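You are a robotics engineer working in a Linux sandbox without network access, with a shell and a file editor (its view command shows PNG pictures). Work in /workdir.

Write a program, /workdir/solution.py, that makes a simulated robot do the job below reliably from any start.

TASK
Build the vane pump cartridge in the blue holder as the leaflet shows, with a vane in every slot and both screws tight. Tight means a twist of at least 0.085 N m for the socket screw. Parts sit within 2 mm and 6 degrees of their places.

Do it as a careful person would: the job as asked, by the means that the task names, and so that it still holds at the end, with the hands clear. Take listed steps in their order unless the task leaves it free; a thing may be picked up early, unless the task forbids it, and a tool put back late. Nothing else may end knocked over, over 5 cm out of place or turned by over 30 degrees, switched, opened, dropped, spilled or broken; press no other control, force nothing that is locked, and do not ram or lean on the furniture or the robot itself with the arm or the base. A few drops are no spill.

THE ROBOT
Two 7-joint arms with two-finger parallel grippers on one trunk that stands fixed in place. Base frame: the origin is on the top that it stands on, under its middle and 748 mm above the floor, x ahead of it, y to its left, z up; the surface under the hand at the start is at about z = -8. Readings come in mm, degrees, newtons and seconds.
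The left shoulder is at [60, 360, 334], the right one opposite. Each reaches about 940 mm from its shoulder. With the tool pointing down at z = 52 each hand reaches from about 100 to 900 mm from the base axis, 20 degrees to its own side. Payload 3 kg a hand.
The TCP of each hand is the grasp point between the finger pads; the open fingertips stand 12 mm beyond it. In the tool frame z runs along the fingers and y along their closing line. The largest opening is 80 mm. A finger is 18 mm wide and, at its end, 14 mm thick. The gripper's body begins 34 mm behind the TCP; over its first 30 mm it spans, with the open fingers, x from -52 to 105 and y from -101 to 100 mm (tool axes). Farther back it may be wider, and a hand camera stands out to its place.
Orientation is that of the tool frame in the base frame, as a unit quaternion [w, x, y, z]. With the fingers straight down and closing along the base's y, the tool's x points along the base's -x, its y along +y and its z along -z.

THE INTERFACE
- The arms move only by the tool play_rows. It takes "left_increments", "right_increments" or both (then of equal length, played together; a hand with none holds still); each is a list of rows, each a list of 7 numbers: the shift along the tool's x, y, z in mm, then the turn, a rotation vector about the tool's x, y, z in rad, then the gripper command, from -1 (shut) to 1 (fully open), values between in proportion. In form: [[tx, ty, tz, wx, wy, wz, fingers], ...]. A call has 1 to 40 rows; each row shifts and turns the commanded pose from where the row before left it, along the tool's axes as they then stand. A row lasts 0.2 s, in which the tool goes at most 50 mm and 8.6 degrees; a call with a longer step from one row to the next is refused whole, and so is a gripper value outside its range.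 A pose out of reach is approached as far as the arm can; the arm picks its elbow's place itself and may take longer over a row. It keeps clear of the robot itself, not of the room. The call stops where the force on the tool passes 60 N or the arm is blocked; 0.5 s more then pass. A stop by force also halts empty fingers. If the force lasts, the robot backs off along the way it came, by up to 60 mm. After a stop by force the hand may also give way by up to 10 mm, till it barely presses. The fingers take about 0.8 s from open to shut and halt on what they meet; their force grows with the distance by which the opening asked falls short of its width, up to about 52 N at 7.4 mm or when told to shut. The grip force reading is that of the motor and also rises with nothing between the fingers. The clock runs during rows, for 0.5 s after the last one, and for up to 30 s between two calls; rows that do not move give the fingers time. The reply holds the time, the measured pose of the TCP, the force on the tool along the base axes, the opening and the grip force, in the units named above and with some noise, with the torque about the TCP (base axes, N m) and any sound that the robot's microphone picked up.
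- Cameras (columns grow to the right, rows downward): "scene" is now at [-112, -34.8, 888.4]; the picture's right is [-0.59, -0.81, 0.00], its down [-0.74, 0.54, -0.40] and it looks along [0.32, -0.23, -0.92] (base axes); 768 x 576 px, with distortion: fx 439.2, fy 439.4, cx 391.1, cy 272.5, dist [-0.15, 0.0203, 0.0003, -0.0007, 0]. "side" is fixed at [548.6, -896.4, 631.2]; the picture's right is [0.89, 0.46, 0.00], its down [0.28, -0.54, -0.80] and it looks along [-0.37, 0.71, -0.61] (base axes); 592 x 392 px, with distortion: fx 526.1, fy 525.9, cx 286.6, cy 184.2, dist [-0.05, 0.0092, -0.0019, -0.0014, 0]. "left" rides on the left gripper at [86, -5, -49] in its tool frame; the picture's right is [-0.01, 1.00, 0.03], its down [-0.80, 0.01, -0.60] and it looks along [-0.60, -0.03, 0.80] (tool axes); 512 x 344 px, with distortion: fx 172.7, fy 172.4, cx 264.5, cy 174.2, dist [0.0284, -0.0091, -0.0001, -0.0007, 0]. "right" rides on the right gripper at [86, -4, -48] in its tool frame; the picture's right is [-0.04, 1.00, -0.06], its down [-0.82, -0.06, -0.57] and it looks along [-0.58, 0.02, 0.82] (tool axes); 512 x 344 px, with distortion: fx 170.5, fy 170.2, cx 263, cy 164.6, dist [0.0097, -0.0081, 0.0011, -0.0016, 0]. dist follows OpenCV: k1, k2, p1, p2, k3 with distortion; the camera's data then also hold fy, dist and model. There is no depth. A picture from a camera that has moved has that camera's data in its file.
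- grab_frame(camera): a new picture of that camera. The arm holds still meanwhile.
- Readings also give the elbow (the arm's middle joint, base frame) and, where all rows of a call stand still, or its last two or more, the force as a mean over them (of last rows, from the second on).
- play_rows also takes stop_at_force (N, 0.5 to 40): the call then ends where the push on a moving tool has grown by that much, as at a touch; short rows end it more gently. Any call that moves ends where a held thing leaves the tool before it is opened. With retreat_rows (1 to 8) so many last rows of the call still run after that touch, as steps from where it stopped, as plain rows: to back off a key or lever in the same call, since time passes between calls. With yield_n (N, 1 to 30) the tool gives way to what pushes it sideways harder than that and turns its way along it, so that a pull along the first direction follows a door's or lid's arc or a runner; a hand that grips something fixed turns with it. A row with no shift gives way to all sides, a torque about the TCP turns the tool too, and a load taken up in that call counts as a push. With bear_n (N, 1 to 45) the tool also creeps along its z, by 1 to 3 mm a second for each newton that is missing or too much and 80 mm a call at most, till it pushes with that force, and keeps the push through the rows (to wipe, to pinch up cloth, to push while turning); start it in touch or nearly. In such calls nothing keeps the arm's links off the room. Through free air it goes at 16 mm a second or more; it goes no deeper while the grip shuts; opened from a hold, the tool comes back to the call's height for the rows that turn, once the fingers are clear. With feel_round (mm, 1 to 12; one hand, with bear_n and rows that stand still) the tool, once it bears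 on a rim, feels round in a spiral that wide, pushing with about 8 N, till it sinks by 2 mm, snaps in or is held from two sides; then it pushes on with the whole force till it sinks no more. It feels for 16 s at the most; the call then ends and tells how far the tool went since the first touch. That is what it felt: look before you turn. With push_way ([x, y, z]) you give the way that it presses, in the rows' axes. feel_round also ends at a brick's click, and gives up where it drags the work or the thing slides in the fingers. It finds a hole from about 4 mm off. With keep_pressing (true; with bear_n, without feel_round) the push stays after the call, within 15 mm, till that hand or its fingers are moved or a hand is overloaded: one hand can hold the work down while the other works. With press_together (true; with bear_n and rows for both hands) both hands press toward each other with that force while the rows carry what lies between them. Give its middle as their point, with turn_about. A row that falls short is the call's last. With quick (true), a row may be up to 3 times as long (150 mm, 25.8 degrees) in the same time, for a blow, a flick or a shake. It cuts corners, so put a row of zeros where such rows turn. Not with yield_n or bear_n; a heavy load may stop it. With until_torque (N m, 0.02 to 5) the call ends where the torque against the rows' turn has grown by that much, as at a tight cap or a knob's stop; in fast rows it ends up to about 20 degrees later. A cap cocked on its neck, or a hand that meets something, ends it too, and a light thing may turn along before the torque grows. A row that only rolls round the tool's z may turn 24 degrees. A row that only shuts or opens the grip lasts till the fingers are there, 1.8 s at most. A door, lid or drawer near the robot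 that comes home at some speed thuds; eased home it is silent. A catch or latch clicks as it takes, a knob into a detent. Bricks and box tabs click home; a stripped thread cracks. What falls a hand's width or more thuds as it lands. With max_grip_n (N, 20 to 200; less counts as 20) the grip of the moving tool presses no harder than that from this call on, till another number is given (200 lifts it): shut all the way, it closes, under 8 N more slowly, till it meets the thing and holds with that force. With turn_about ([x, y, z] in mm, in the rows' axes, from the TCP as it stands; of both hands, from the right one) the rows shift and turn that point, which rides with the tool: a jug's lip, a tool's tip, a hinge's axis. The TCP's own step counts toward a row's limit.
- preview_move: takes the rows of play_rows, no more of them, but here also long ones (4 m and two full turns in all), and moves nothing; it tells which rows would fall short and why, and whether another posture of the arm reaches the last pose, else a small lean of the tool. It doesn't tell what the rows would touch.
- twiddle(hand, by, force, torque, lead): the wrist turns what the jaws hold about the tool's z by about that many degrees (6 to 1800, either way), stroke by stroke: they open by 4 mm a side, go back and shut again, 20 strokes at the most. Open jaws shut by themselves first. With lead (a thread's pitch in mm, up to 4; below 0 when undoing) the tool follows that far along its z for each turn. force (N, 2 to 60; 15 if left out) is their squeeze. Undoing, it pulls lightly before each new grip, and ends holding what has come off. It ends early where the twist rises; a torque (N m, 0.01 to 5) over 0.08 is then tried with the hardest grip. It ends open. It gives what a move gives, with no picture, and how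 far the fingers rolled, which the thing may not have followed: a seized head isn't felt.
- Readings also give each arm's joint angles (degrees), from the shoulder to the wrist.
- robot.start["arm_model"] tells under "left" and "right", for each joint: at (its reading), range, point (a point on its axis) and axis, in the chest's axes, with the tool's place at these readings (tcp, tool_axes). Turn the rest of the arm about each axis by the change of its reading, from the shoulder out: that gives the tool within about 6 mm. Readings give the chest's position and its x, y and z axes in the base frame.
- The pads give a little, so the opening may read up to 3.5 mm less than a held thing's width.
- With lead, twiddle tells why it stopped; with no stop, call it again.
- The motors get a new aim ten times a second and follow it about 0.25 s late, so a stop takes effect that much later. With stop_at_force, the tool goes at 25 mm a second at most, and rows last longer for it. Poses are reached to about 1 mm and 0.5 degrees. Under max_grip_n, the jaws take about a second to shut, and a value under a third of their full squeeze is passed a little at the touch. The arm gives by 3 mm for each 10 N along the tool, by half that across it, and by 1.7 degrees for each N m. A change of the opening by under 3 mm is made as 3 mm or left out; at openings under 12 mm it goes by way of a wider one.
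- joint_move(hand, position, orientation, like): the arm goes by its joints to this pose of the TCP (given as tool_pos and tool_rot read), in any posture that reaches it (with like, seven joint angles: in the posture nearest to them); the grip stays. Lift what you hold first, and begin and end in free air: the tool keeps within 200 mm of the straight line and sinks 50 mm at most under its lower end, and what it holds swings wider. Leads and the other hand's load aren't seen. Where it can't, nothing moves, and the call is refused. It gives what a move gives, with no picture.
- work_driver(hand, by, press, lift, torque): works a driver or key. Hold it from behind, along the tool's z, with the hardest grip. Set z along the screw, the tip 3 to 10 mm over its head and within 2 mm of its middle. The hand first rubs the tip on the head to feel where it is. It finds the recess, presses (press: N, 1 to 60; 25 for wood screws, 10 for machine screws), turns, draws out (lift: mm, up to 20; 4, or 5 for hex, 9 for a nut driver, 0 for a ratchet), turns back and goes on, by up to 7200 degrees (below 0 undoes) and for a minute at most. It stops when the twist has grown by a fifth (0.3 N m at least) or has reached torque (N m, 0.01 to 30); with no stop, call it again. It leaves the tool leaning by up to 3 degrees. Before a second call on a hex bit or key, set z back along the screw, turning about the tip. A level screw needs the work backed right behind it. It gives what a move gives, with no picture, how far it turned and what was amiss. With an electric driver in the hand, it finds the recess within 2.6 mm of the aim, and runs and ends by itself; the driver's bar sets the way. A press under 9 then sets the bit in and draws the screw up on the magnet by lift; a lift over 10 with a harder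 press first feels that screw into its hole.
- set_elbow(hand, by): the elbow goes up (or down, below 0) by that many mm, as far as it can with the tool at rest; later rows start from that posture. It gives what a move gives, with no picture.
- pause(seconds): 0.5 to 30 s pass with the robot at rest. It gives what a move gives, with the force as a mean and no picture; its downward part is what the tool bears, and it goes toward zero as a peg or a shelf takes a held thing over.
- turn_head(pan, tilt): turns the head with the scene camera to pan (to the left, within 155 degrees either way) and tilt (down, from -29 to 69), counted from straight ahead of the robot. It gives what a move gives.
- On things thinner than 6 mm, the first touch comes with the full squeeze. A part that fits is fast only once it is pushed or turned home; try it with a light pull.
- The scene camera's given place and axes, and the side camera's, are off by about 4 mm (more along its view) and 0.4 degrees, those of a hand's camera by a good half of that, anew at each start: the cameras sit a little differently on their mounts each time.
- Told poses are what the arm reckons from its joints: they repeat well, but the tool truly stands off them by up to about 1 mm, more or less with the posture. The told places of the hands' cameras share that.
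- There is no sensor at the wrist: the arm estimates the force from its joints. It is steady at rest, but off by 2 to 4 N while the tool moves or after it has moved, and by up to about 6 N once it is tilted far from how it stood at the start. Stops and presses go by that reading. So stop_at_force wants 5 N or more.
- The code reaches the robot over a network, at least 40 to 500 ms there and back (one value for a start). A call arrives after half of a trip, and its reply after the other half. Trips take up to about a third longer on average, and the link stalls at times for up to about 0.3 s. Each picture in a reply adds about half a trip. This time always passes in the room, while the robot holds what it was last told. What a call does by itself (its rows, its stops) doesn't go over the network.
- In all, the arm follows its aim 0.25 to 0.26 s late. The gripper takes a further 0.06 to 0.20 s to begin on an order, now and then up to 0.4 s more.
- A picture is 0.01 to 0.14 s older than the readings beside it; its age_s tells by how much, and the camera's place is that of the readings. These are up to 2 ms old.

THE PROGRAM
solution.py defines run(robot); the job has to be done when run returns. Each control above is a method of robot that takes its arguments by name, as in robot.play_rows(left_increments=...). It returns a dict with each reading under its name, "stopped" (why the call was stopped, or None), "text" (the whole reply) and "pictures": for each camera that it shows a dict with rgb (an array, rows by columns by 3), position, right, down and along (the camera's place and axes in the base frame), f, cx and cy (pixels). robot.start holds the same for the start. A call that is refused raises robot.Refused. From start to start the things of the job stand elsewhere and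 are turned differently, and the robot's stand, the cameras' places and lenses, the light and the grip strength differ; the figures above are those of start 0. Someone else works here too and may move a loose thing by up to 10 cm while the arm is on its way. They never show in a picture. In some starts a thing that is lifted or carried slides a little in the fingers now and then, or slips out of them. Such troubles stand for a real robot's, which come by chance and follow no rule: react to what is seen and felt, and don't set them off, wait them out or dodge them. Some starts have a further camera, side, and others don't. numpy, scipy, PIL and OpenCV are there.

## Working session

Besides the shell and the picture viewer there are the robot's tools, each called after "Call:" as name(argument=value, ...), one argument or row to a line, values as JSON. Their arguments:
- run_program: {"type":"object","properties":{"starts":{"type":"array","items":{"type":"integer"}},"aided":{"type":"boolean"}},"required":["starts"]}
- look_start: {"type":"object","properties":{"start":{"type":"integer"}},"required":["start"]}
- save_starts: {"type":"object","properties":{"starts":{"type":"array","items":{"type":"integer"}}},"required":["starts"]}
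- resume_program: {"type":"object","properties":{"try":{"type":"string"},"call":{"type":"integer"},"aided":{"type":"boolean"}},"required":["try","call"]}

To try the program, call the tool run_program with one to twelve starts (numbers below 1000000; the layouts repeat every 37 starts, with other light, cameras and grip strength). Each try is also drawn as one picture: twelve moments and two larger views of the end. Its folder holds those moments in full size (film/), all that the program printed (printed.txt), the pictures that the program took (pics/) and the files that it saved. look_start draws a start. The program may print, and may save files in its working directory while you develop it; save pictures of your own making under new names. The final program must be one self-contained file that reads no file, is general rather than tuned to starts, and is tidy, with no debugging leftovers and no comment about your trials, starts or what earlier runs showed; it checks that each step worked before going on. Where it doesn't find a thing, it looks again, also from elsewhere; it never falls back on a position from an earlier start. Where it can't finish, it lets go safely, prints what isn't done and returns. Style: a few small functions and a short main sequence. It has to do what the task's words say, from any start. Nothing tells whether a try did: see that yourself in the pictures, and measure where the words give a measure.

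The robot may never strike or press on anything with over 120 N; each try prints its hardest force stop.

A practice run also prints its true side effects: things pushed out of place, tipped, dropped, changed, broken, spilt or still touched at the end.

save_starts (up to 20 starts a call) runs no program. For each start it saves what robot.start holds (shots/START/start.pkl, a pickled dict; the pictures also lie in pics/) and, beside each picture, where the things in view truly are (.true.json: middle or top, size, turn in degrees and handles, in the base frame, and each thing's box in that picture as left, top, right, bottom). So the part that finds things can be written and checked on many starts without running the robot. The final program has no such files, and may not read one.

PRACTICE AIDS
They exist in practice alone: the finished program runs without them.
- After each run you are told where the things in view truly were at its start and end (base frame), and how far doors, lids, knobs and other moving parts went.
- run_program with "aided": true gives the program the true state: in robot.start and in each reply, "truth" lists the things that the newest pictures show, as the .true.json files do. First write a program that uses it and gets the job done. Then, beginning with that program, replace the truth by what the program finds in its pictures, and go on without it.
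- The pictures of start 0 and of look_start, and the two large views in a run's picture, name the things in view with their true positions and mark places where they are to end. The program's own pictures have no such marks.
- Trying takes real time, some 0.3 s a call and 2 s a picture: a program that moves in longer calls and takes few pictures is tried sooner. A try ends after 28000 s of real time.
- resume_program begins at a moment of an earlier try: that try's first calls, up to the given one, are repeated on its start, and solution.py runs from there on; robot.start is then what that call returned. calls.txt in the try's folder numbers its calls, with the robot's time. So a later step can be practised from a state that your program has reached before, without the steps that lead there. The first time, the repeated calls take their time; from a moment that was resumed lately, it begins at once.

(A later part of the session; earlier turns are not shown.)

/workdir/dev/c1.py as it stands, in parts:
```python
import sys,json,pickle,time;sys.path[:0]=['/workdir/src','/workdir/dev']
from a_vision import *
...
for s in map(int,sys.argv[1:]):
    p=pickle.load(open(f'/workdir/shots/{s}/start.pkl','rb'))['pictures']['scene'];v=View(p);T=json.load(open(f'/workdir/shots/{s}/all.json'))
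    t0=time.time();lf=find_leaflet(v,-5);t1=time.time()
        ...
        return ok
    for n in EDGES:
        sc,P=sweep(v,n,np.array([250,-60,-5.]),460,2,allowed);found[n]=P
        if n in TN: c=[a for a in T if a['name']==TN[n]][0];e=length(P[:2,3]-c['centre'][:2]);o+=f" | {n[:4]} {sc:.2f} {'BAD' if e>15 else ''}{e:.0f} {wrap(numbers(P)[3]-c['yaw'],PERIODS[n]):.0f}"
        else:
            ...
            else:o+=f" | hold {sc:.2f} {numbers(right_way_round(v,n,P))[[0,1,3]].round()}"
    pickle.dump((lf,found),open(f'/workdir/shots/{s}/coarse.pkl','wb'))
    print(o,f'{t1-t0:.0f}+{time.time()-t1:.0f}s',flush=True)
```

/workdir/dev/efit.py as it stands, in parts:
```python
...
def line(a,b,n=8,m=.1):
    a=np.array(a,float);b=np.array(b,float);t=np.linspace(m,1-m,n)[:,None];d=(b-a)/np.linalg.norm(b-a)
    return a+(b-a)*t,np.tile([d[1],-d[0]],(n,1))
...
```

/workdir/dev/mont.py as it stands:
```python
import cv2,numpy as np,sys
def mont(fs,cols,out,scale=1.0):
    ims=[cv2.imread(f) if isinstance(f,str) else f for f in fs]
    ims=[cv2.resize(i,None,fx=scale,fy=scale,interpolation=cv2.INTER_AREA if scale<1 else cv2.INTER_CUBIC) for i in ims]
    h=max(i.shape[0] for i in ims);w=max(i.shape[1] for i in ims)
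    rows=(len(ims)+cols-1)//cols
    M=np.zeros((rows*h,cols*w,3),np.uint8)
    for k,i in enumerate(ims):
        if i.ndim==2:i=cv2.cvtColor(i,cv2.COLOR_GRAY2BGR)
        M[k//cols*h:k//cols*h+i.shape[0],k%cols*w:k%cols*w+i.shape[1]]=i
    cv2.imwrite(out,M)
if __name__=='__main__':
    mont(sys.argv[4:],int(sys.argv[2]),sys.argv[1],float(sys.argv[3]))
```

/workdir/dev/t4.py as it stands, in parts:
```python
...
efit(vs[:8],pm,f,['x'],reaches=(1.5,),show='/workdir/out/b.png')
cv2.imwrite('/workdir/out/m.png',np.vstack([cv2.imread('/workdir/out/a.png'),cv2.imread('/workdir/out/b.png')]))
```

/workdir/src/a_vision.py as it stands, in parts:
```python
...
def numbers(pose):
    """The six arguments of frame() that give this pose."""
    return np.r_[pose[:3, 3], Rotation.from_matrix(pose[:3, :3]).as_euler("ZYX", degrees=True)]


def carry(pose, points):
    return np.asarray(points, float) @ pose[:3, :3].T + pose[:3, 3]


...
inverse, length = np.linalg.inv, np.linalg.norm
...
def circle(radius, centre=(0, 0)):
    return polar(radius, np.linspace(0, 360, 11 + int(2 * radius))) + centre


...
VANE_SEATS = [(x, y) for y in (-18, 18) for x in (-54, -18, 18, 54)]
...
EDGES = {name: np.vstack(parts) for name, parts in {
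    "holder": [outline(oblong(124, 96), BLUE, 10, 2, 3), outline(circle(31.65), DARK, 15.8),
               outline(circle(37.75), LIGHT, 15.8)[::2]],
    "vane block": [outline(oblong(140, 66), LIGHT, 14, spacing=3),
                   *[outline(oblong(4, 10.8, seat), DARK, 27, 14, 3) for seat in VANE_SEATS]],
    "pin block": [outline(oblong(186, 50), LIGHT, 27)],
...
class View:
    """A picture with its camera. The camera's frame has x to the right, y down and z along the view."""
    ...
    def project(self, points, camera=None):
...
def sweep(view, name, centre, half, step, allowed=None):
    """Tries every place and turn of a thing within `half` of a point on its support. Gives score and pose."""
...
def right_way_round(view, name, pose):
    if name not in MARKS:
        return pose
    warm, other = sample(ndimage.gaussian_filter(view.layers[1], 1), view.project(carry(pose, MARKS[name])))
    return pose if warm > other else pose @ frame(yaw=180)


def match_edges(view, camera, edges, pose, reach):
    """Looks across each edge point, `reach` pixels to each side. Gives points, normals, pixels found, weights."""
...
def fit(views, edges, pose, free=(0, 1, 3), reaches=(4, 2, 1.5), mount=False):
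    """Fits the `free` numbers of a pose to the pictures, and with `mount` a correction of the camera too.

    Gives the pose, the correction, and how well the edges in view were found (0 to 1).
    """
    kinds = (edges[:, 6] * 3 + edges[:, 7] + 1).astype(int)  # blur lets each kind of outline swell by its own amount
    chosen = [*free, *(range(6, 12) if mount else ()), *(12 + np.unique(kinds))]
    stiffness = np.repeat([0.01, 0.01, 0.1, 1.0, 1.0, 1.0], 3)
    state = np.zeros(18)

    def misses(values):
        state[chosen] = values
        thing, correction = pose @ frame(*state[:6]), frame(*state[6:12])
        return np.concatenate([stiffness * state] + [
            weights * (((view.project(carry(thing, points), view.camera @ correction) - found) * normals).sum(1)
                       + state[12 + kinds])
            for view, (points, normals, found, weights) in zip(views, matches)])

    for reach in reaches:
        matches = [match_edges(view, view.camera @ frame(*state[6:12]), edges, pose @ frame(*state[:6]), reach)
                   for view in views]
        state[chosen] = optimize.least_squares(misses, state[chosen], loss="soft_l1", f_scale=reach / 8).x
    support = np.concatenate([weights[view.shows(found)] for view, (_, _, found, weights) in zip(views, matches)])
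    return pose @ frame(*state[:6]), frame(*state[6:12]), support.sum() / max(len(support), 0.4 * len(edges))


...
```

View /workdir/start0/pics/000_scene.png

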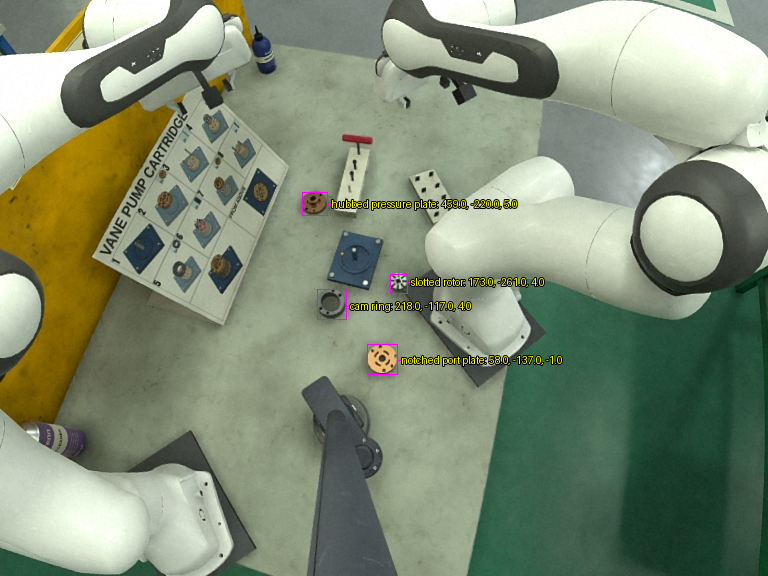

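```bash
cd /workdir && cat > dev/show.py <<'E'
import sys,json,pickle;sys.path[:0]=['/workdir/src','/workdir/dev']
from a_vision import *
from mont import mont
ims=[]
for s in map(int,sys.argv[1:]):
    p=pickle.load(open(f'/workdir/shots/{s}/start.pkl','rb'))['pictures']['scene'];v=View(p)
    lf,found=pickle.load(open(f'/workdir/shots/{s}/coarse.pkl','rb'))
    im=p['rgb'][...,::-1].copy()
    for n,P in found.items():
        for u in v.project(carry(P,EDGES[n][:,[0,1,5]])): im[int(np.clip(u[1]+.5,0,575)),int(np.clip(u[0]+.5,0,767))]=(255,0,255)
        cv2.putText(im,n[:4],tuple(int(x) for x in v.project(P[:3,3])+[15,0]),0,.45,(0,255,255),1)
    cv2.putText(im,str(s),(5,25),0,1,(0,0,255),2)
    ims.append(im)
mont(ims,2,'/workdir/out/m.png')
E
python3 dev/show.py 2 18 21 1 6 9; python3 - <<'E'
import json,collections
c=collections.defaultdict(list)
for s in range(37):
    for a in json.load(open(f'/workdir/shots/{s}/all.json')):
        c[a['name'].rstrip('0123456789 ')].append((s,a.get('centre'),a.get('size')))
for k,v in c.items(): print(k,len(v),v[:3])
E
```

```text
notched port plate 37 [(0, [58.0, -137.0, -1.0], [60.0, 59.0, 14.0]), (1, [202.0, -96.0, 5.0], [60.0, 59.0, 14.0]), (2, [325.0, 318.0, -3.0], [60.0, 59.0, 14.0])]
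slotted rotor 37 [(0, [173.0, -261.0, 4.0], [37.0, 37.0, 24.0]), (1, [187.0, -245.0, 9.0], [37.0, 37.0, 24.0]), (2, [251.0, 133.0, 2.0], [37.0, 37.0, 24.0])]
cam ring 37 [(0, [218.0, -117.0, 4.0], [60.0, 60.0, 24.0]), (1, [385.0, -9.0, 10.0], [60.0, 60.0, 24.0]), (2, [212.0, -64.0, 2.0], [60.0, 60.0, 24.0])]
hubbed pressure plate 37 [(0, [459.0, -220.0, 5.0], [60.0, 60.0, 26.0]), (1, [236.0, 72.0, 11.0], [60.0, 60.0, 26.0]), (2, [332.0, 76.0, 3.0], [60.0, 60.0, 26.0])]
vane 263 [(0, [250.0, -468.0, 9.0], [10.0, 3.0, 24.0]), (0, [285.0, -476.0, 9.0], [10.0, 3.0, 24.0]), (0, [320.0, -484.0, 9.0], [10.0, 3.0, 24.0])]
dowel pin 72 [(0, [399.0, -278.0, 20.0], [5.0, 5.0, 46.0]), (0, [423.0, -301.0, 20.0], [5.0, 5.0, 46.0]), (1, [453.0, -244.0, 26.0], [5.0, 5.0, 46.0])]
socket screw 74 [(0, [447.0, -325.0, 22.0], [10.0, 10.0, 51.0]), (0, [471.0, -349.0, 22.0], [10.0, 10.0, 51.0]), (1, [437.0, -310.0, 28.0], [10.0, 10.0, 51.0])]
leaflet 7 [(4, [558.0, 73.0, 136.0], [442.0, 203.0, 279.0]), (9, [535.0, 62.0, 131.0], [428.0, 196.0, 271.0]), (10, [532.0, 72.0, 115.0], [389.0, 178.0, 246.0])]
marking blue bottle 2 [(4, [668.0, -468.0, 74.0], [54.0, 54.0, 155.0]), (25, [745.0, -580.0, 68.0], [57.0, 57.0, 154.0])]
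t-handle hex key 8 [(4, [313.0, -258.0, 44.0], [72.0, 17.0, 84.0]), (7, [570.0, -184.0, 42.0], [72.0, 17.0, 84.0]), (9, [543.0, -225.0, 43.0], [72.0, 17.0, 84.0])]
pin block 5 [(7, [499.0, -155.0, 9.0], [186.0, 50.0, 27.0]), (21, [398.0, -152.0, 5.0], [186.0, 50.0, 27.0]), (25, [344.0, -274.0, 4.0], [186.0, 50.0, 27.0])]
vane block 2 [(21, [240.0, -209.0, -1.0], [140.0, 66.0, 14.0]), (28, [164.0, -208.0, 6.0], [140.0, 66.0, 14.0])]
```

View /workdir/out/m.png

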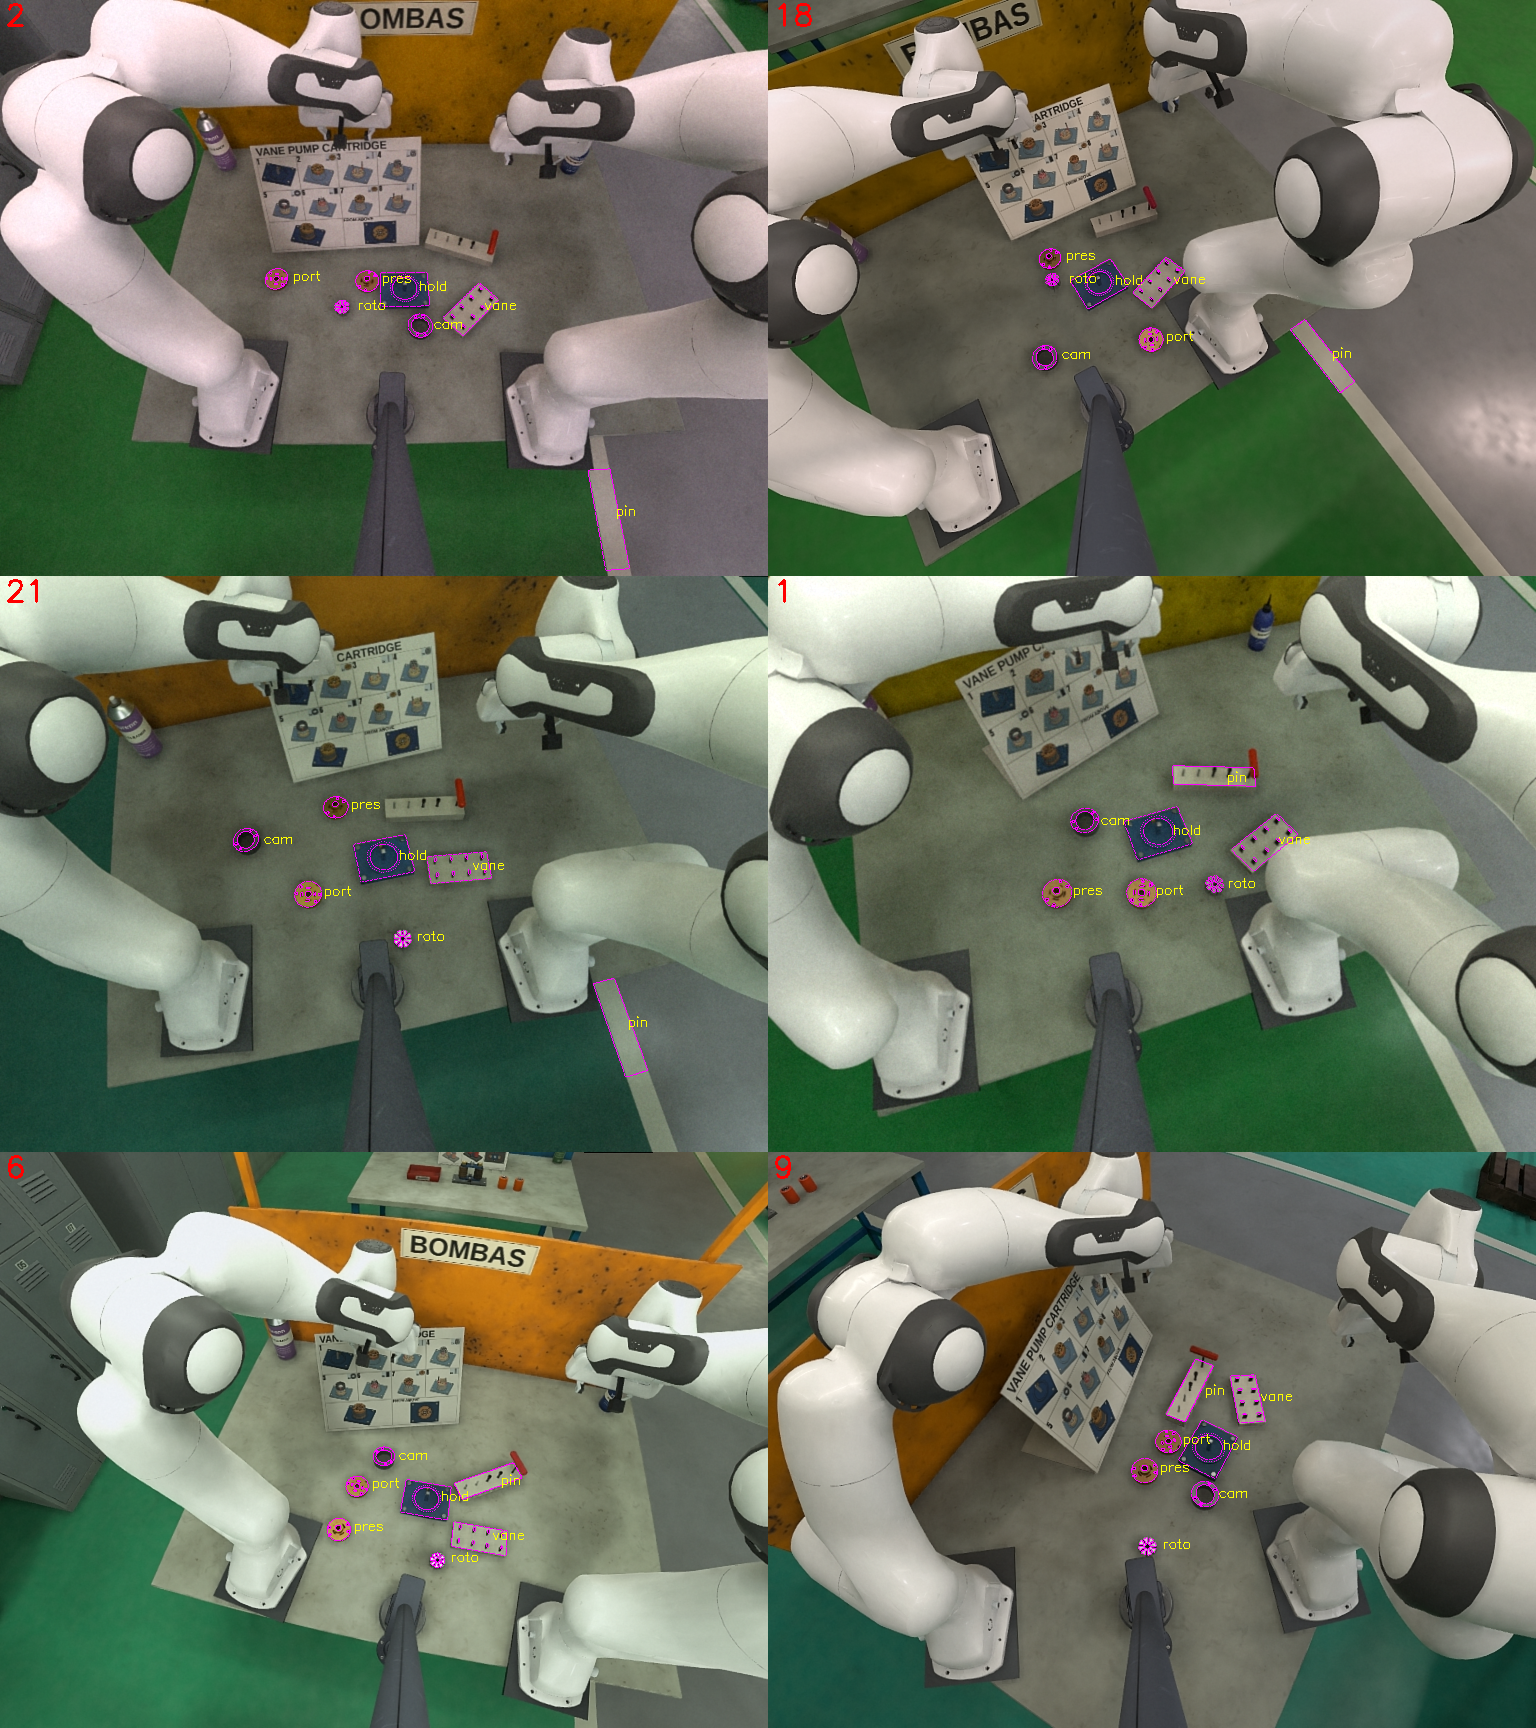

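```bash
cd /workdir
python3 - <<'E'
s=open('dev/c1.py').read()
s=s.replace("        for n,P in found.items():","        if cur.endswith('block'): ok&=length(g[...,:2]-found['holder'][:2,3],axis=-1)<380\n        for n,P in found.items():").replace("    for n in EDGES:\n","    for n in EDGES:\n        cur=n\n")
open('dev/c1.py','w').write(s)
E
OMP_NUM_THREADS=1 python3 dev/c1.py 2 18 21 | cut -c1-150
python3 - <<'E'
import sys,json,pickle;sys.path[:0]=['/workdir/src','/workdir/dev']
from a_vision import *
m=pickle.load(open('shots/0/start.pkl','rb'))['arm_model']
print(m['right']['range'],m['left']['range'])
for s in range(37):
    lf,f=pickle.load(open(f'/workdir/shots/{s}/coarse.pkl','rb'))
    v=View(pickle.load(open(f'/workdir/shots/{s}/start.pkl','rb'))['pictures']['scene'])
    r=lambda p:'%3.0f/%3.0f'%(length(p[:2]-[60,-360]),length(p[:2]-[60,360]))
    pb=right_way_round(v,'pin block',f['pin block'])
    vs=carry(f['vane block'],np.c_[VANE_SEATS,np.zeros(8)])[:,:2]
    print(s,'H',r(f['holder'][:3,3]),'V %3.0f-%3.0f/%3.0f'%(length(vs-[60,-360],axis=1).min(),length(vs-[60,-360],axis=1).max(),length(vs-[60,360],axis=1).max()),'D',r(carry(pb,[-71,0,0])),'K',r(carry(pb,[76,0,0])),'|',*[r(f[n][:3,3]) for n in ('port plate','rotor','cam ring','pressure plate')], '| %.0f %.0f'%tuple(length(f[n][:2,3]-f['holder'][:2,3]) for n in ('vane block','pin block')))
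E
```

```text
 2 leaf [424. 132. -84.] 400 | hold 0.46 [304. -34. -86.] | vane 0.73  | pin  0.67 -106 | port 0.69 BAD17 -0 | pres 0.70 BAD16 0 | cam  0.48 14 0 | ro
18 leaf [ 532. -169.  -89.] 395 | hold 0.50 [ 286. -126.  -86.] | vane 0.73  | pin  0.61 -100 | port 0.72 9 2 | pres 0.62 7 2 | cam  0.58 7 0 | roto 0
21 leaf [550. -41. -80.] 390 (true [548. -34.] -80.0 393.0) | hold 0.51 [282. -52. -84.] | vane 0.78  | pin  0.70 -92 | port 0.75 9 -2 | pres 0.63 10 
[[-164.0, 164.0], [-99.0, 99.0], [-164.0, 164.0], [6.0, 174.0], [-164.0, 164.0], [-33.0, 179.0], [-209.0, 119.0]] [[-164.0, 164.0], [-99.0, 99.0], [-164.0, 164.0], [6.0, 174.0], [-164.0, 164.0], [-33.0, 179.0], [-209.0, 119.0]]
0 H 258/617 V 210-322/900 D 349/720 K 442/862 | 226/494 151/628 292/500 421/701 | 244 203
1 H 339/588 V 165-252/824 D 413/723 K 364/831 | 302/479 174/618 480/494 468/340 | 231 187
2 H 407/463 V 231-280/653 D 465/616 K 368/709 | 712/262 515/300 319/457 498/395 | 177 197
3 H 310/499 V 240-286/765 D 415/638 K 480/782 | 194/612 498/253 341/403 545/178 | 210 261
4 H 402/395 V 130-238/641 D 403/594 K 279/673 | 680/293 388/337 497/272 440/498 | 226 236
5 H 326/557 V 336-398/816 D 423/665 K 528/797 | 219/629 510/264 467/467 327/437 | 205 218
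6 H 445/418 V 228-330/585 D 405/524 K 412/671 | 605/270 323/417 613/381 577/176 | 170 177
7 H 330/599 V 251-361/867 D 445/611 K 545/742 | 176/625 230/490 406/388 283/473 | 220 172
8 H 440/396 V 216-328/562 D 312/587 K 361/727 | 704/331 625/411 744/224 538/270 | 169 262
9 H 306/616 V 325-438/829 D 420/622 K 500/761 | 386/552 342/386 244/544 391/462 | 174 160
10 H 378/472 V 165-266/612 D 382/652 K 308/760 | 563/162 605/195 487/328 413/314 | 164 230
11 H 306/540 V 283-375/803 D 390/630 K 477/766 | 404/342 192/536 437/424 457/527 | 208 202
12 H 336/573 V 374-477/836 D 512/609 K 511/750 | 378/370 177/644 316/457 218/527 | 215 194
13 H 426/446 V 196-265/611 D 427/623 K 343/728 | 547/347 464/256 387/376 586/481 | 200 226
14 H 285/524 V 160-255/757 D 328/648 K 426/777 | 386/497 185/580 404/350 541/262 | 182 218
15 H 332/581 V 225-338/827 D 475/608 K 531/754 | 217/645 454/403 494/536 322/433 | 231 186
16 H 404/482 V 158-257/728 D 400/628 K 347/753 | 514/557 452/303 355/429 590/383 | 246 207
17 H 344/436 V 151-203/615 D 430/503 K 384/645 | 432/316 517/214 549/184 451/393 | 173 182
18 H 325/536 V 158-213/700 D 411/685 K 357/797 | 192/531 447/478 453/300 480/537 | 158 209
19 H 455/419 V 180-294/619 D 449/609 K 345/698 | 612/468 347/435 528/494 511/307 | 224 232
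20 H 352/483 V 154-200/706 D 358/605 K 303/736 | 615/171 244/494 551/420 513/361 | 205 185
21 H 380/468 V 183-277/664 D 434/565 K 357/686 | 507/280 289/433 690/309 550/480 | 173 160
22 H 246/573 V 175-264/887 D 371/778 K 324/875 | 353/395 509/246 355/595 416/452 | 263 263
23 H 416/402 V 136-246/631 D 389/589 K 285/692 | 449/552 583/228 569/341 786/306 | 228 235
24 H 304/588 V 321-382/843 D 476/701 K 536/848 | 215/633 192/555 478/309 433/423 | 200 252
25 H 389/447 V 113-225/616 D 284/621 K 321/767 | 585/277 448/325 440/545 546/431 | 232 248
26 H 409/462 V 153-233/670 D 376/586 K 358/729 | 610/132 501/515 510/327 651/369 | 229 194
27 H 295/617 V 292-405/833 D 441/673 K 497/820 | 187/542 420/323 181/660 372/518 | 168 199
28 H 291/556 V 142-239/631 D 225/703 K 305/846 | 365/708 458/279 343/409 423/553 | 112 217
29 H 286/564 V 224-323/781 D 410/619 K 467/765 | 223/499 170/624 463/385 364/405 | 162 197
30 H 330/467 V 124-238/601 D 307/647 K 227/758 | 553/353 407/366 435/544 564/157 | 166 232
31 H 379/464 V 154-231/715 D 294/615 K 277/759 | 384/694 207/523 534/356 580/429 | 231 226
32 H 296/587 V 231-345/891 D 417/644 K 437/790 | 188/638 273/461 472/519 411/479 | 254 175
33 H 259/561 V 181-286/794 D 376/562 K 431/702 | 477/274 354/370 294/468 411/441 | 178 168
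34 H 312/609 V 312-382/839 D 411/713 K 548/815 | 209/640 184/557 287/463 207/781 | 174 207
35 H 437/447 V 176-289/582 D 395/553 K 363/696 | 398/361 510/486 582/191 663/414 | 209 179
36 H 392/444 V 172-251/617 D 332/580 K 272/715 | 417/543 457/328 706/230 572/350 | 185 205
```

```bash
cd /workdir && cat > dev/ov.py <<'E'
import sys,json,pickle,time;sys.path[:0]=['/workdir/src','/workdir/dev']
from a_vision import *
from mont import mont
np.set_printoptions(suppress=True,precision=2,linewidth=170)
def LV(n):
    r=pickle.load(open(n if n.endswith('pkl') else n+'.pkl','rb'));p=list(r['pictures'].values())[0];v=View(p);v.rgb=p['rgb'];v.r=r
    if 'camera' in r: v.camera=r['camera']
    return v
def overlay(v,edges,pose,half=45,size=500,corr=np.eye(4),centre=None,gain=1.0):
    cam=v.camera@corr
    c=carry(pose,[0,0,np.median(edges[:,5])] if centre is None else centre);u=v.project(c,cam);h=half*v.focal[0]/carry(inverse(cam),c)[2];k=size/2/h
    M=np.array([[k,0,size/2-k*u[0]],[0,k,size/2-k*u[1]]]);im=cv2.warpAffine(np.clip(v.rgb[...,::-1]*gain,0,255).astype(np.uint8),M,(size,size),flags=cv2.INTER_CUBIC)
    pts,nr,fd,w=match_edges(v,cam,edges,pose,1.5)
    for a,b,x in zip(v.project(carry(pose,pts),cam),fd,w):
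        a=(M@[*a,1]).round().astype(int);b=(M@[*b,1]).round().astype(int)
        if x>.2: cv2.line(im,tuple(map(int,a)),tuple(map(int,b)),(0,255,255),1)
        cv2.circle(im,tuple(map(int,a)),1,(0,255,0) if x>.2 else (0,0,255),-1)
    return im
E
cat > dev/t5.py <<'E'
from ov import *
vs=[LV(f'/workdir/runs/006_start8/cal{i}') for i in range(8)]
for v in vs: print(numbers(v.camera))
lf,f=pickle.load(open('/workdir/shots/8/coarse.pkl','rb'));H=f['holder']
for v in vs:
    t=time.time();sc,P=sweep(v,'holder',H[:3,3],25,1.0);P=right_way_round(v,'holder',P);t1=time.time();Q,_,su=fit([v],EDGES['holder'],P,(0,1,2,3),(8,4,2,1.5));print(round(sc,2),numbers(P)[:4],numbers(Q)[:4],round(su,2),round(t1-t,2),round(time.time()-t1,2))
t=time.time();Q,C,su=fit(vs,EDGES['holder'],Q,(0,1,2,3),(10,6,3,1.5),True);print(numbers(Q),numbers(C),su,time.time()-t)
for sub in ([0,2,4,6],[0,4],[2,6],[0,2,4],[0,2]):
    Q2,C2,su=fit([vs[i] for i in sub],EDGES['holder'],Q,(0,1,3),(10,6,3,1.5),True);print(sub,numbers(Q2),numbers(C2),su)
mont([overlay(v,EDGES['holder'],Q,90,500,C) for v in vs[:6]],3,'/workdir/out/m.png')
E
cd dev && python3 t5.py
```

```text
[238.4   21.   117.4   93.68   2.5  145.11]
[228.2   21.4  148.5   94.03   0.84 169.91]
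[257.6   -9.   117.2  153.48   2.54 144.92]
[253.   -18.5  148.6  154.22   0.68 169.83]
[ 293.8    -7.7   117.1  -146.54    2.56  144.89]
[ 299.6   -15.6   148.9  -145.9     0.68  169.9 ]
[310.7   25.9  116.7  -86.39   2.31 144.9 ]
[320.2   25.1  148.5  -85.79   0.96 169.94]
0.51 [268.   24.   -5.  -91.1] [267.73  24.3   -8.35 -90.52] 0.66 0.11 0.04
0.59 [268.   24.   -5.  -89.9] [268.23  24.13  -8.23 -90.6 ] 0.68 0.1 0.04
0.48 [267.   20.   -5.  -91.1] [267.61  20.07  -9.69 -90.53] 0.67 0.1 0.04
0.58 [267.   21.   -5.  -91.1] [267.36  20.5   -8.23 -90.61] 0.67 0.1 0.03
0.47 [271.   18.   -5.  -89.9] [271.05  17.67  -8.54 -90.56] 0.65 0.1 0.04
0.57 [270.   18.   -5.  -89.9] [270.35  17.96  -8.41 -90.57] 0.67 0.1 0.04
0.54 [275.   20.   -5.  -89.9] [274.63  19.55  -8.39 -90.49] 0.69 0.11 0.04
0.59 [274.   19.   -5.  -91.1] [274.29  19.34  -7.86 -90.57] 0.71 0.1 0.04
[271.22  21.84  -8.96 -90.66   0.     0.  ] [-2.01  2.01  1.92  0.04 -0.24 -0.22] 0.6661308864494078 0.34249377250671387
[0, 2, 4, 6] [271.25  21.87  -8.96 -90.45   0.     0.  ] [-2.01  1.97  1.86 -0.16 -0.16 -0.27] 0.6642858023625718
[0, 4] [271.28  21.9   -8.96 -90.58   0.     0.  ] [-2.57  2.3   1.76 -0.   -0.03 -0.22] 0.689639502946998
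[2, 6] [271.3   21.78  -8.96 -90.54   0.     0.  ] [-1.92  1.76  1.62 -0.09 -0.21 -0.34] 0.6594982711339538
[0, 2, 4] [271.31  21.91  -8.96 -90.6    0.     0.  ] [-2.45  2.32  1.45  0.04 -0.09 -0.27] 0.6893537796966861
[0, 2] [271.4   22.12  -8.96 -90.64   0.     0.  ] [-3.26  3.27  0.56  0.17  0.22 -0.23] 0.6730858879859908
```

View /workdir/out/m.png

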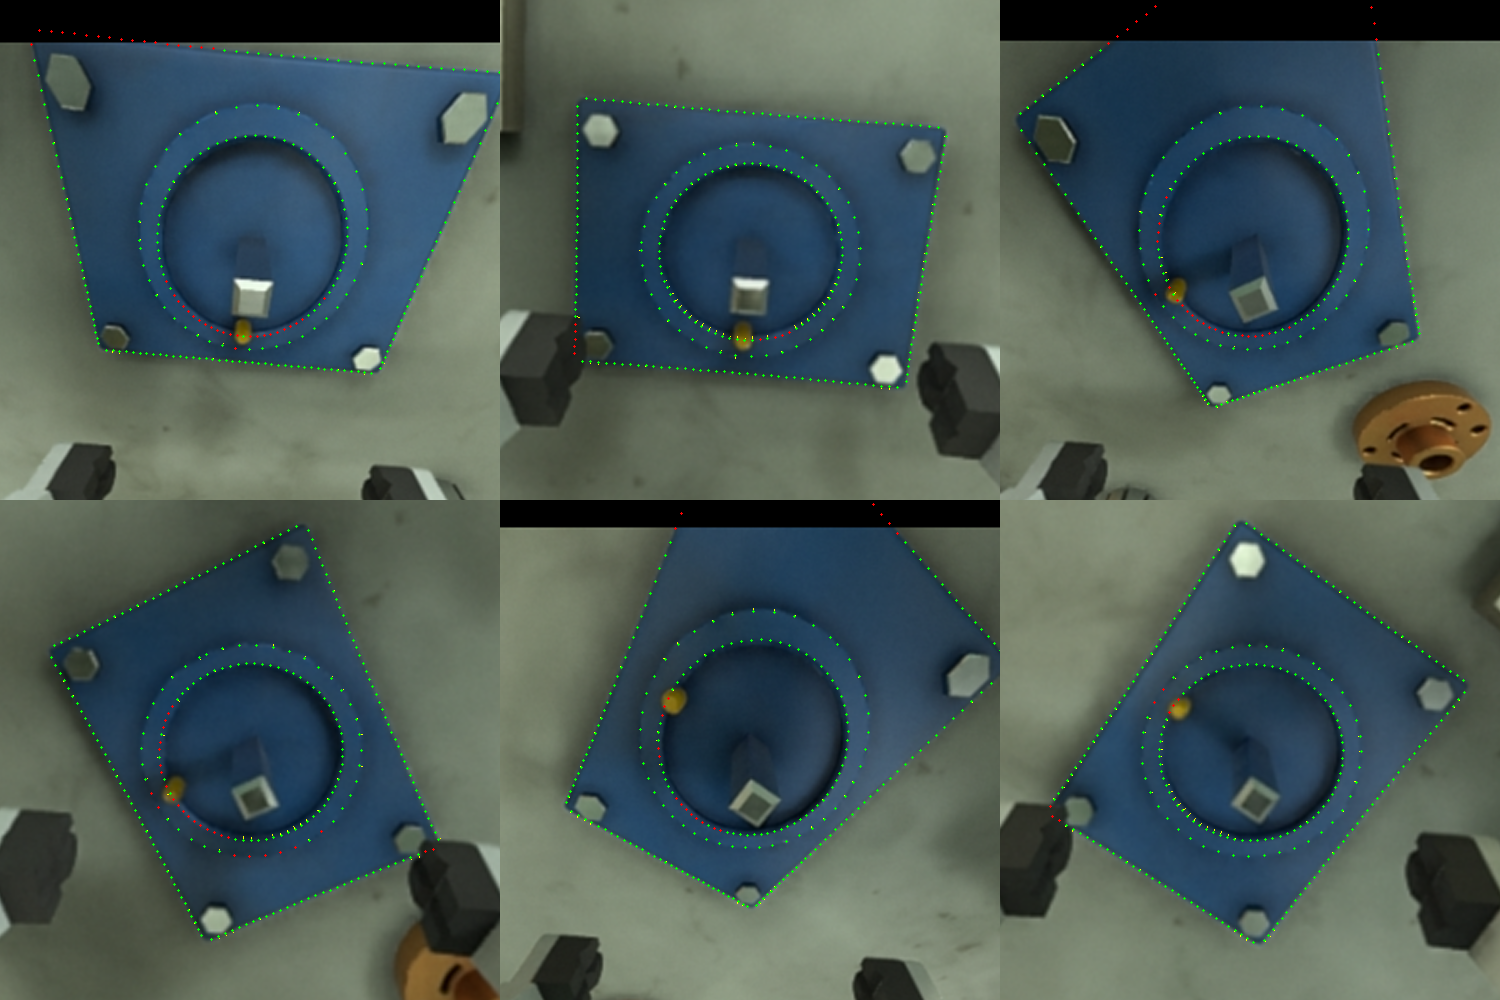

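```bash
cd /workdir && python3 - <<'E'
import pickle,numpy as np
s=pickle.load(open('shots/6/start.pkl','rb'))
print({k:v for k,v in s.items() if k not in('pictures','arm_model','text')})
print(s['arm_model']['right']['point'])
for n in range(0,37,3):
    s=pickle.load(open(f'shots/{n}/start.pkl','rb'));print(n,s['left_tool_pos'],s['right_tool_pos'],s['right_tool_rot'],s['head pan, tilt'],list(s['pictures']))
E
cat dev/t4.py | head -30; cat runs/006_start8/calls.txt | head -12
```

```text
{'stopped': None, 'clock': 0.0, 'left_tool_pos': [532.0, 229.4, 253.0], 'left_tool_rot': [0.0, 0.001, 1.0, 0.0], 'left_force': [0.0, 0.0, 0.0], 'left_wrist_torque': [0.0, 0.0, 0.0], 'left_width': 80.1, 'left_gripper_force': 0.1, 'left_joint angles': [10.6, -4.0, 4.8, 135.9, 0.5, 48.0, 15.0], 'left_elbow': [118.1, 342.0, 655.2], 'right_tool_pos': [556.5, -309.3, 277.8], 'right_tool_rot': [0.0, 0.0, 1.0, 0.0], 'right_force': [0.0, 0.0, 0.0], 'right_wrist_torque': [0.0, 0.0, 0.0], 'right_width': 80.1, 'right_gripper_force': 0.0, 'right_joint angles': [4.1, -4.5, 1.8, 132.4, 0.2, 52.1, 5.7], 'right_elbow': [117.1, -352.9, 656.1], 'chest position': [0.1, -0.2, 333.9], 'chest axes': [[1.0, 0.0, 0.0], [0.0, 1.0, 0.0], [0.0, 0.0, 1.0]], 'head pan, tilt': [16.9, 60.5]}
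[[60.0, -360.0, 0.0], [60.0, -360.0, 0.0], [35.2, -361.8, 315.1], [117.0, -353.4, 321.5], [468.9, -318.0, 150.7], [468.9, -318.0, 150.7], [556.5, -309.2, 43.7]]
0 [548.3, -107.1, 341.6] [340.5, -436.0, 320.7] [-0.001, 0.0, 1.0, 0.0] [-35.9, 66.5] ['scene', 'right', 'left', 'side']
3 [556.8, -57.7, 292.9] [320.0, -432.6, 352.3] [-0.001, 0.0, 1.0, 0.0] [-5.5, 69.1] ['scene', 'right', 'left', 'side']
6 [532.0, 229.4, 253.0] [556.5, -309.3, 277.8] [0.0, 0.0, 1.0, 0.0] [16.9, 60.5] ['scene', 'right', 'left', 'side']
9 [629.7, -51.7, 256.8] [343.3, -473.5, 323.4] [0.0, 0.0, 1.0, 0.0] [-9.2, 61.5] ['scene', 'right', 'left', 'side']
12 [564.8, -67.0, 317.9] [357.5, -391.6, 280.6] [0.0, 0.0, 1.0, 0.0] [-32.1, 66.7] ['scene', 'right', 'left', 'side']
15 [485.4, -11.8, 316.9] [379.4, -550.9, 279.0] [-0.001, -0.001, 1.0, 0.0] [-14.5, 64.8] ['scene', 'right', 'left', 'side']
18 [579.1, -43.7, 268.3] [421.9, -456.5, 355.0] [0.0, 0.0, 1.0, 0.0] [-28.8, 67.8] ['scene', 'right', 'left', 'side']
21 [571.3, 120.7, 252.4] [402.1, -319.8, 279.8] [0.0, 0.0, 1.0, 0.0] [-5.6, 68.0] ['scene', 'right', 'left', 'side']
24 [593.7, -1.4, 336.7] [408.0, -522.6, 269.3] [0.0, 0.0, 1.0, 0.0] [-8.3, 63.7] ['scene', 'right', 'left', 'side']
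27 [479.8, -70.9, 345.3] [358.7, -431.7, 298.1] [0.0, 0.001, 1.0, 0.0] [-14.9, 64.1] ['scene', 'right', 'left', 'side']
30 [557.6, -43.5, 341.7] [433.4, -452.3, 271.3] [0.001, 0.001, 1.0, 0.0] [6.4, 70.3] ['scene', 'right', 'left', 'side']
33 [484.7, -23.7, 323.9] [317.9, -471.8, 339.7] [0.0, 0.0, 1.0, 0.0] [-22.7, 70.9] ['scene', 'right', 'left', 'side']
36 [621.1, 62.3, 266.4] [479.7, -487.7, 314.1] [0.0, 0.001, 1.0, 0.0] [-0.1, 67.0] ['scene', 'right', 'left', 'side']
from efit import *
R='/workdir/runs/005_start8/'
d,e=pickle.load(open('cal8.pkl','rb'));e['z']=-9.07
def sub(nm):return [V(R+f'{nm}{k}') for k in range(6)]
def vm(d,i):
    return cam(d),pose(d),[(box(d['w'],d['h'],n=25),d['zt'],'light'),(cat(*[box(d['vt'],d['vw'],(d['px']*a,d['py']*b),n=2,m=.3) for a in(-1.5,-.5,.5,1.5) for b in(-.5,.5)]),(d['zt'],d['zv']),'dark')]
x0=dict(e,x=197.7,y=-130.8,a=86,w=140,h=66,zt=14,vt=3,vw=10,px=36,py=36,zv=28.3)
f=efit(sub('vane'),vm,x0,['x','y','a','w','h','zt'],reaches=(4,2))
f=efit(sub('vane'),vm,f,'x y a w h zt vt vw px py zv'.split(),reaches=(2,1.5,1.5))
efit(sub('vane')[:4],vm,f,['x'],reaches=(1.5,),show='/workdir/out/a.png')
def pm(d,i):
    return cam(d),pose(d),[(box(d['w'],d['h'],n=25),d['zt'],'light'),(cat(circle(d['rh'],(0,0),12),circle(d['rh'],(34,0),12)),(50.,d['zs']),'dark')]
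x0=dict(e,x=357.4,y=-226.7,a=-45.8,w=170,h=40,zt=27,rh=5,zs=56)
vs=sub('pin')+sub('key')
f=efit(vs,pm,x0,'x y a w h zt'.split(),reaches=(8,4,2))
f=efit(vs,pm,f,'x y a w h zt rh zs'.split(),reaches=(2,1.5))
efit(vs[:8],pm,f,['x'],reaches=(1.5,),show='/workdir/out/b.png')
cv2.imwrite('/workdir/out/m.png',np.vstack([cv2.imread('/workdir/out/a.png'),cv2.imread('/workdir/out/b.png')]))
1 1.3 s play_rows
2 3.9 s play_rows
3 6.2 s play_rows
4 7.8 s turn_head
5 8.1 s grab_frame
6 8.5 s grab_frame
7 8.9 s grab_frame
8 12.5 s play_rows
9 12.8 s preview_move
10 13.0 s preview_move
11 13.3 s preview_move
12 13.6 s preview_move
```

```bash
cd /workdir && cat > dev/t6.py <<'E'
from ov import *
lf,f=pickle.load(open('/workdir/shots/8/coarse.pkl','rb'))
ims=[]
for n,k,half in (('port1','port plate',42),('hub1','pressure plate',42),('cam1','cam ring',42),('rot1','rotor',30),('vane1','vane block',95),('pin1','pin block',110)):
    v=LV('/workdir/runs/005_start8/'+n)
    sc,P=sweep(v,k,f[k][:3,3],25,1.0);P=right_way_round(v,k,P);Q,_,su=fit([v],EDGES[k],P,(0,1,2,3),(6,3,2,1.5));print(n,round(sc,2),numbers(P)[:4],numbers(Q)[:4],round(su,2),[round(float(sweep(v,o,f[k][:3,3],25,1.0)[0]),2) for o in EDGES])
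    ims.append(overlay(v,EDGES[k],Q,half))
mont(ims,3,'/workdir/out/m.png')
E
cd dev && python3 t6.py
```

```text
port1 0.61 [376.   261.    -5.   -23.42] [377.26 263.05  -8.77 -23.81] 0.77 [0.08, 0.09, 0.14, 0.61, 0.72, 0.28, 0.23]
hub1 0.54 [230.   141.    -5.   173.97] [230.04 142.64  -9.31 175.79] 0.79 [0.1, 0.07, 0.16, 0.35, 0.54, 0.3, 0.23]
cam1 0.45 [281.   345.    -5.     2.49] [282.9  347.16  -9.42   2.59] 0.7 [0.09, 0.05, 0.12, 0.17, 0.22, 0.45, 0.18]
rot1 0.76 [414.   151.    -5.    86.21] [416.21 150.95  -8.75  86.88] 0.87 [0.08, 0.12, 0.18, 0.19, 0.17, 0.22, 0.76]
vane1 0.69 [ 192.   -132.     -5.     86.19] [ 192.08 -132.27   -5.18   86.39] 0.82 [0.07, 0.69, 0.2, 0.14, 0.19, 0.18, 0.16]
pin1 0.75 [ 362.   -224.     -5.    -45.45] [ 361.65 -224.21   -5.47  -45.59] 0.77 [0.08, 0.18, 0.75, 0.15, 0.17, 0.21, 0.12]
```

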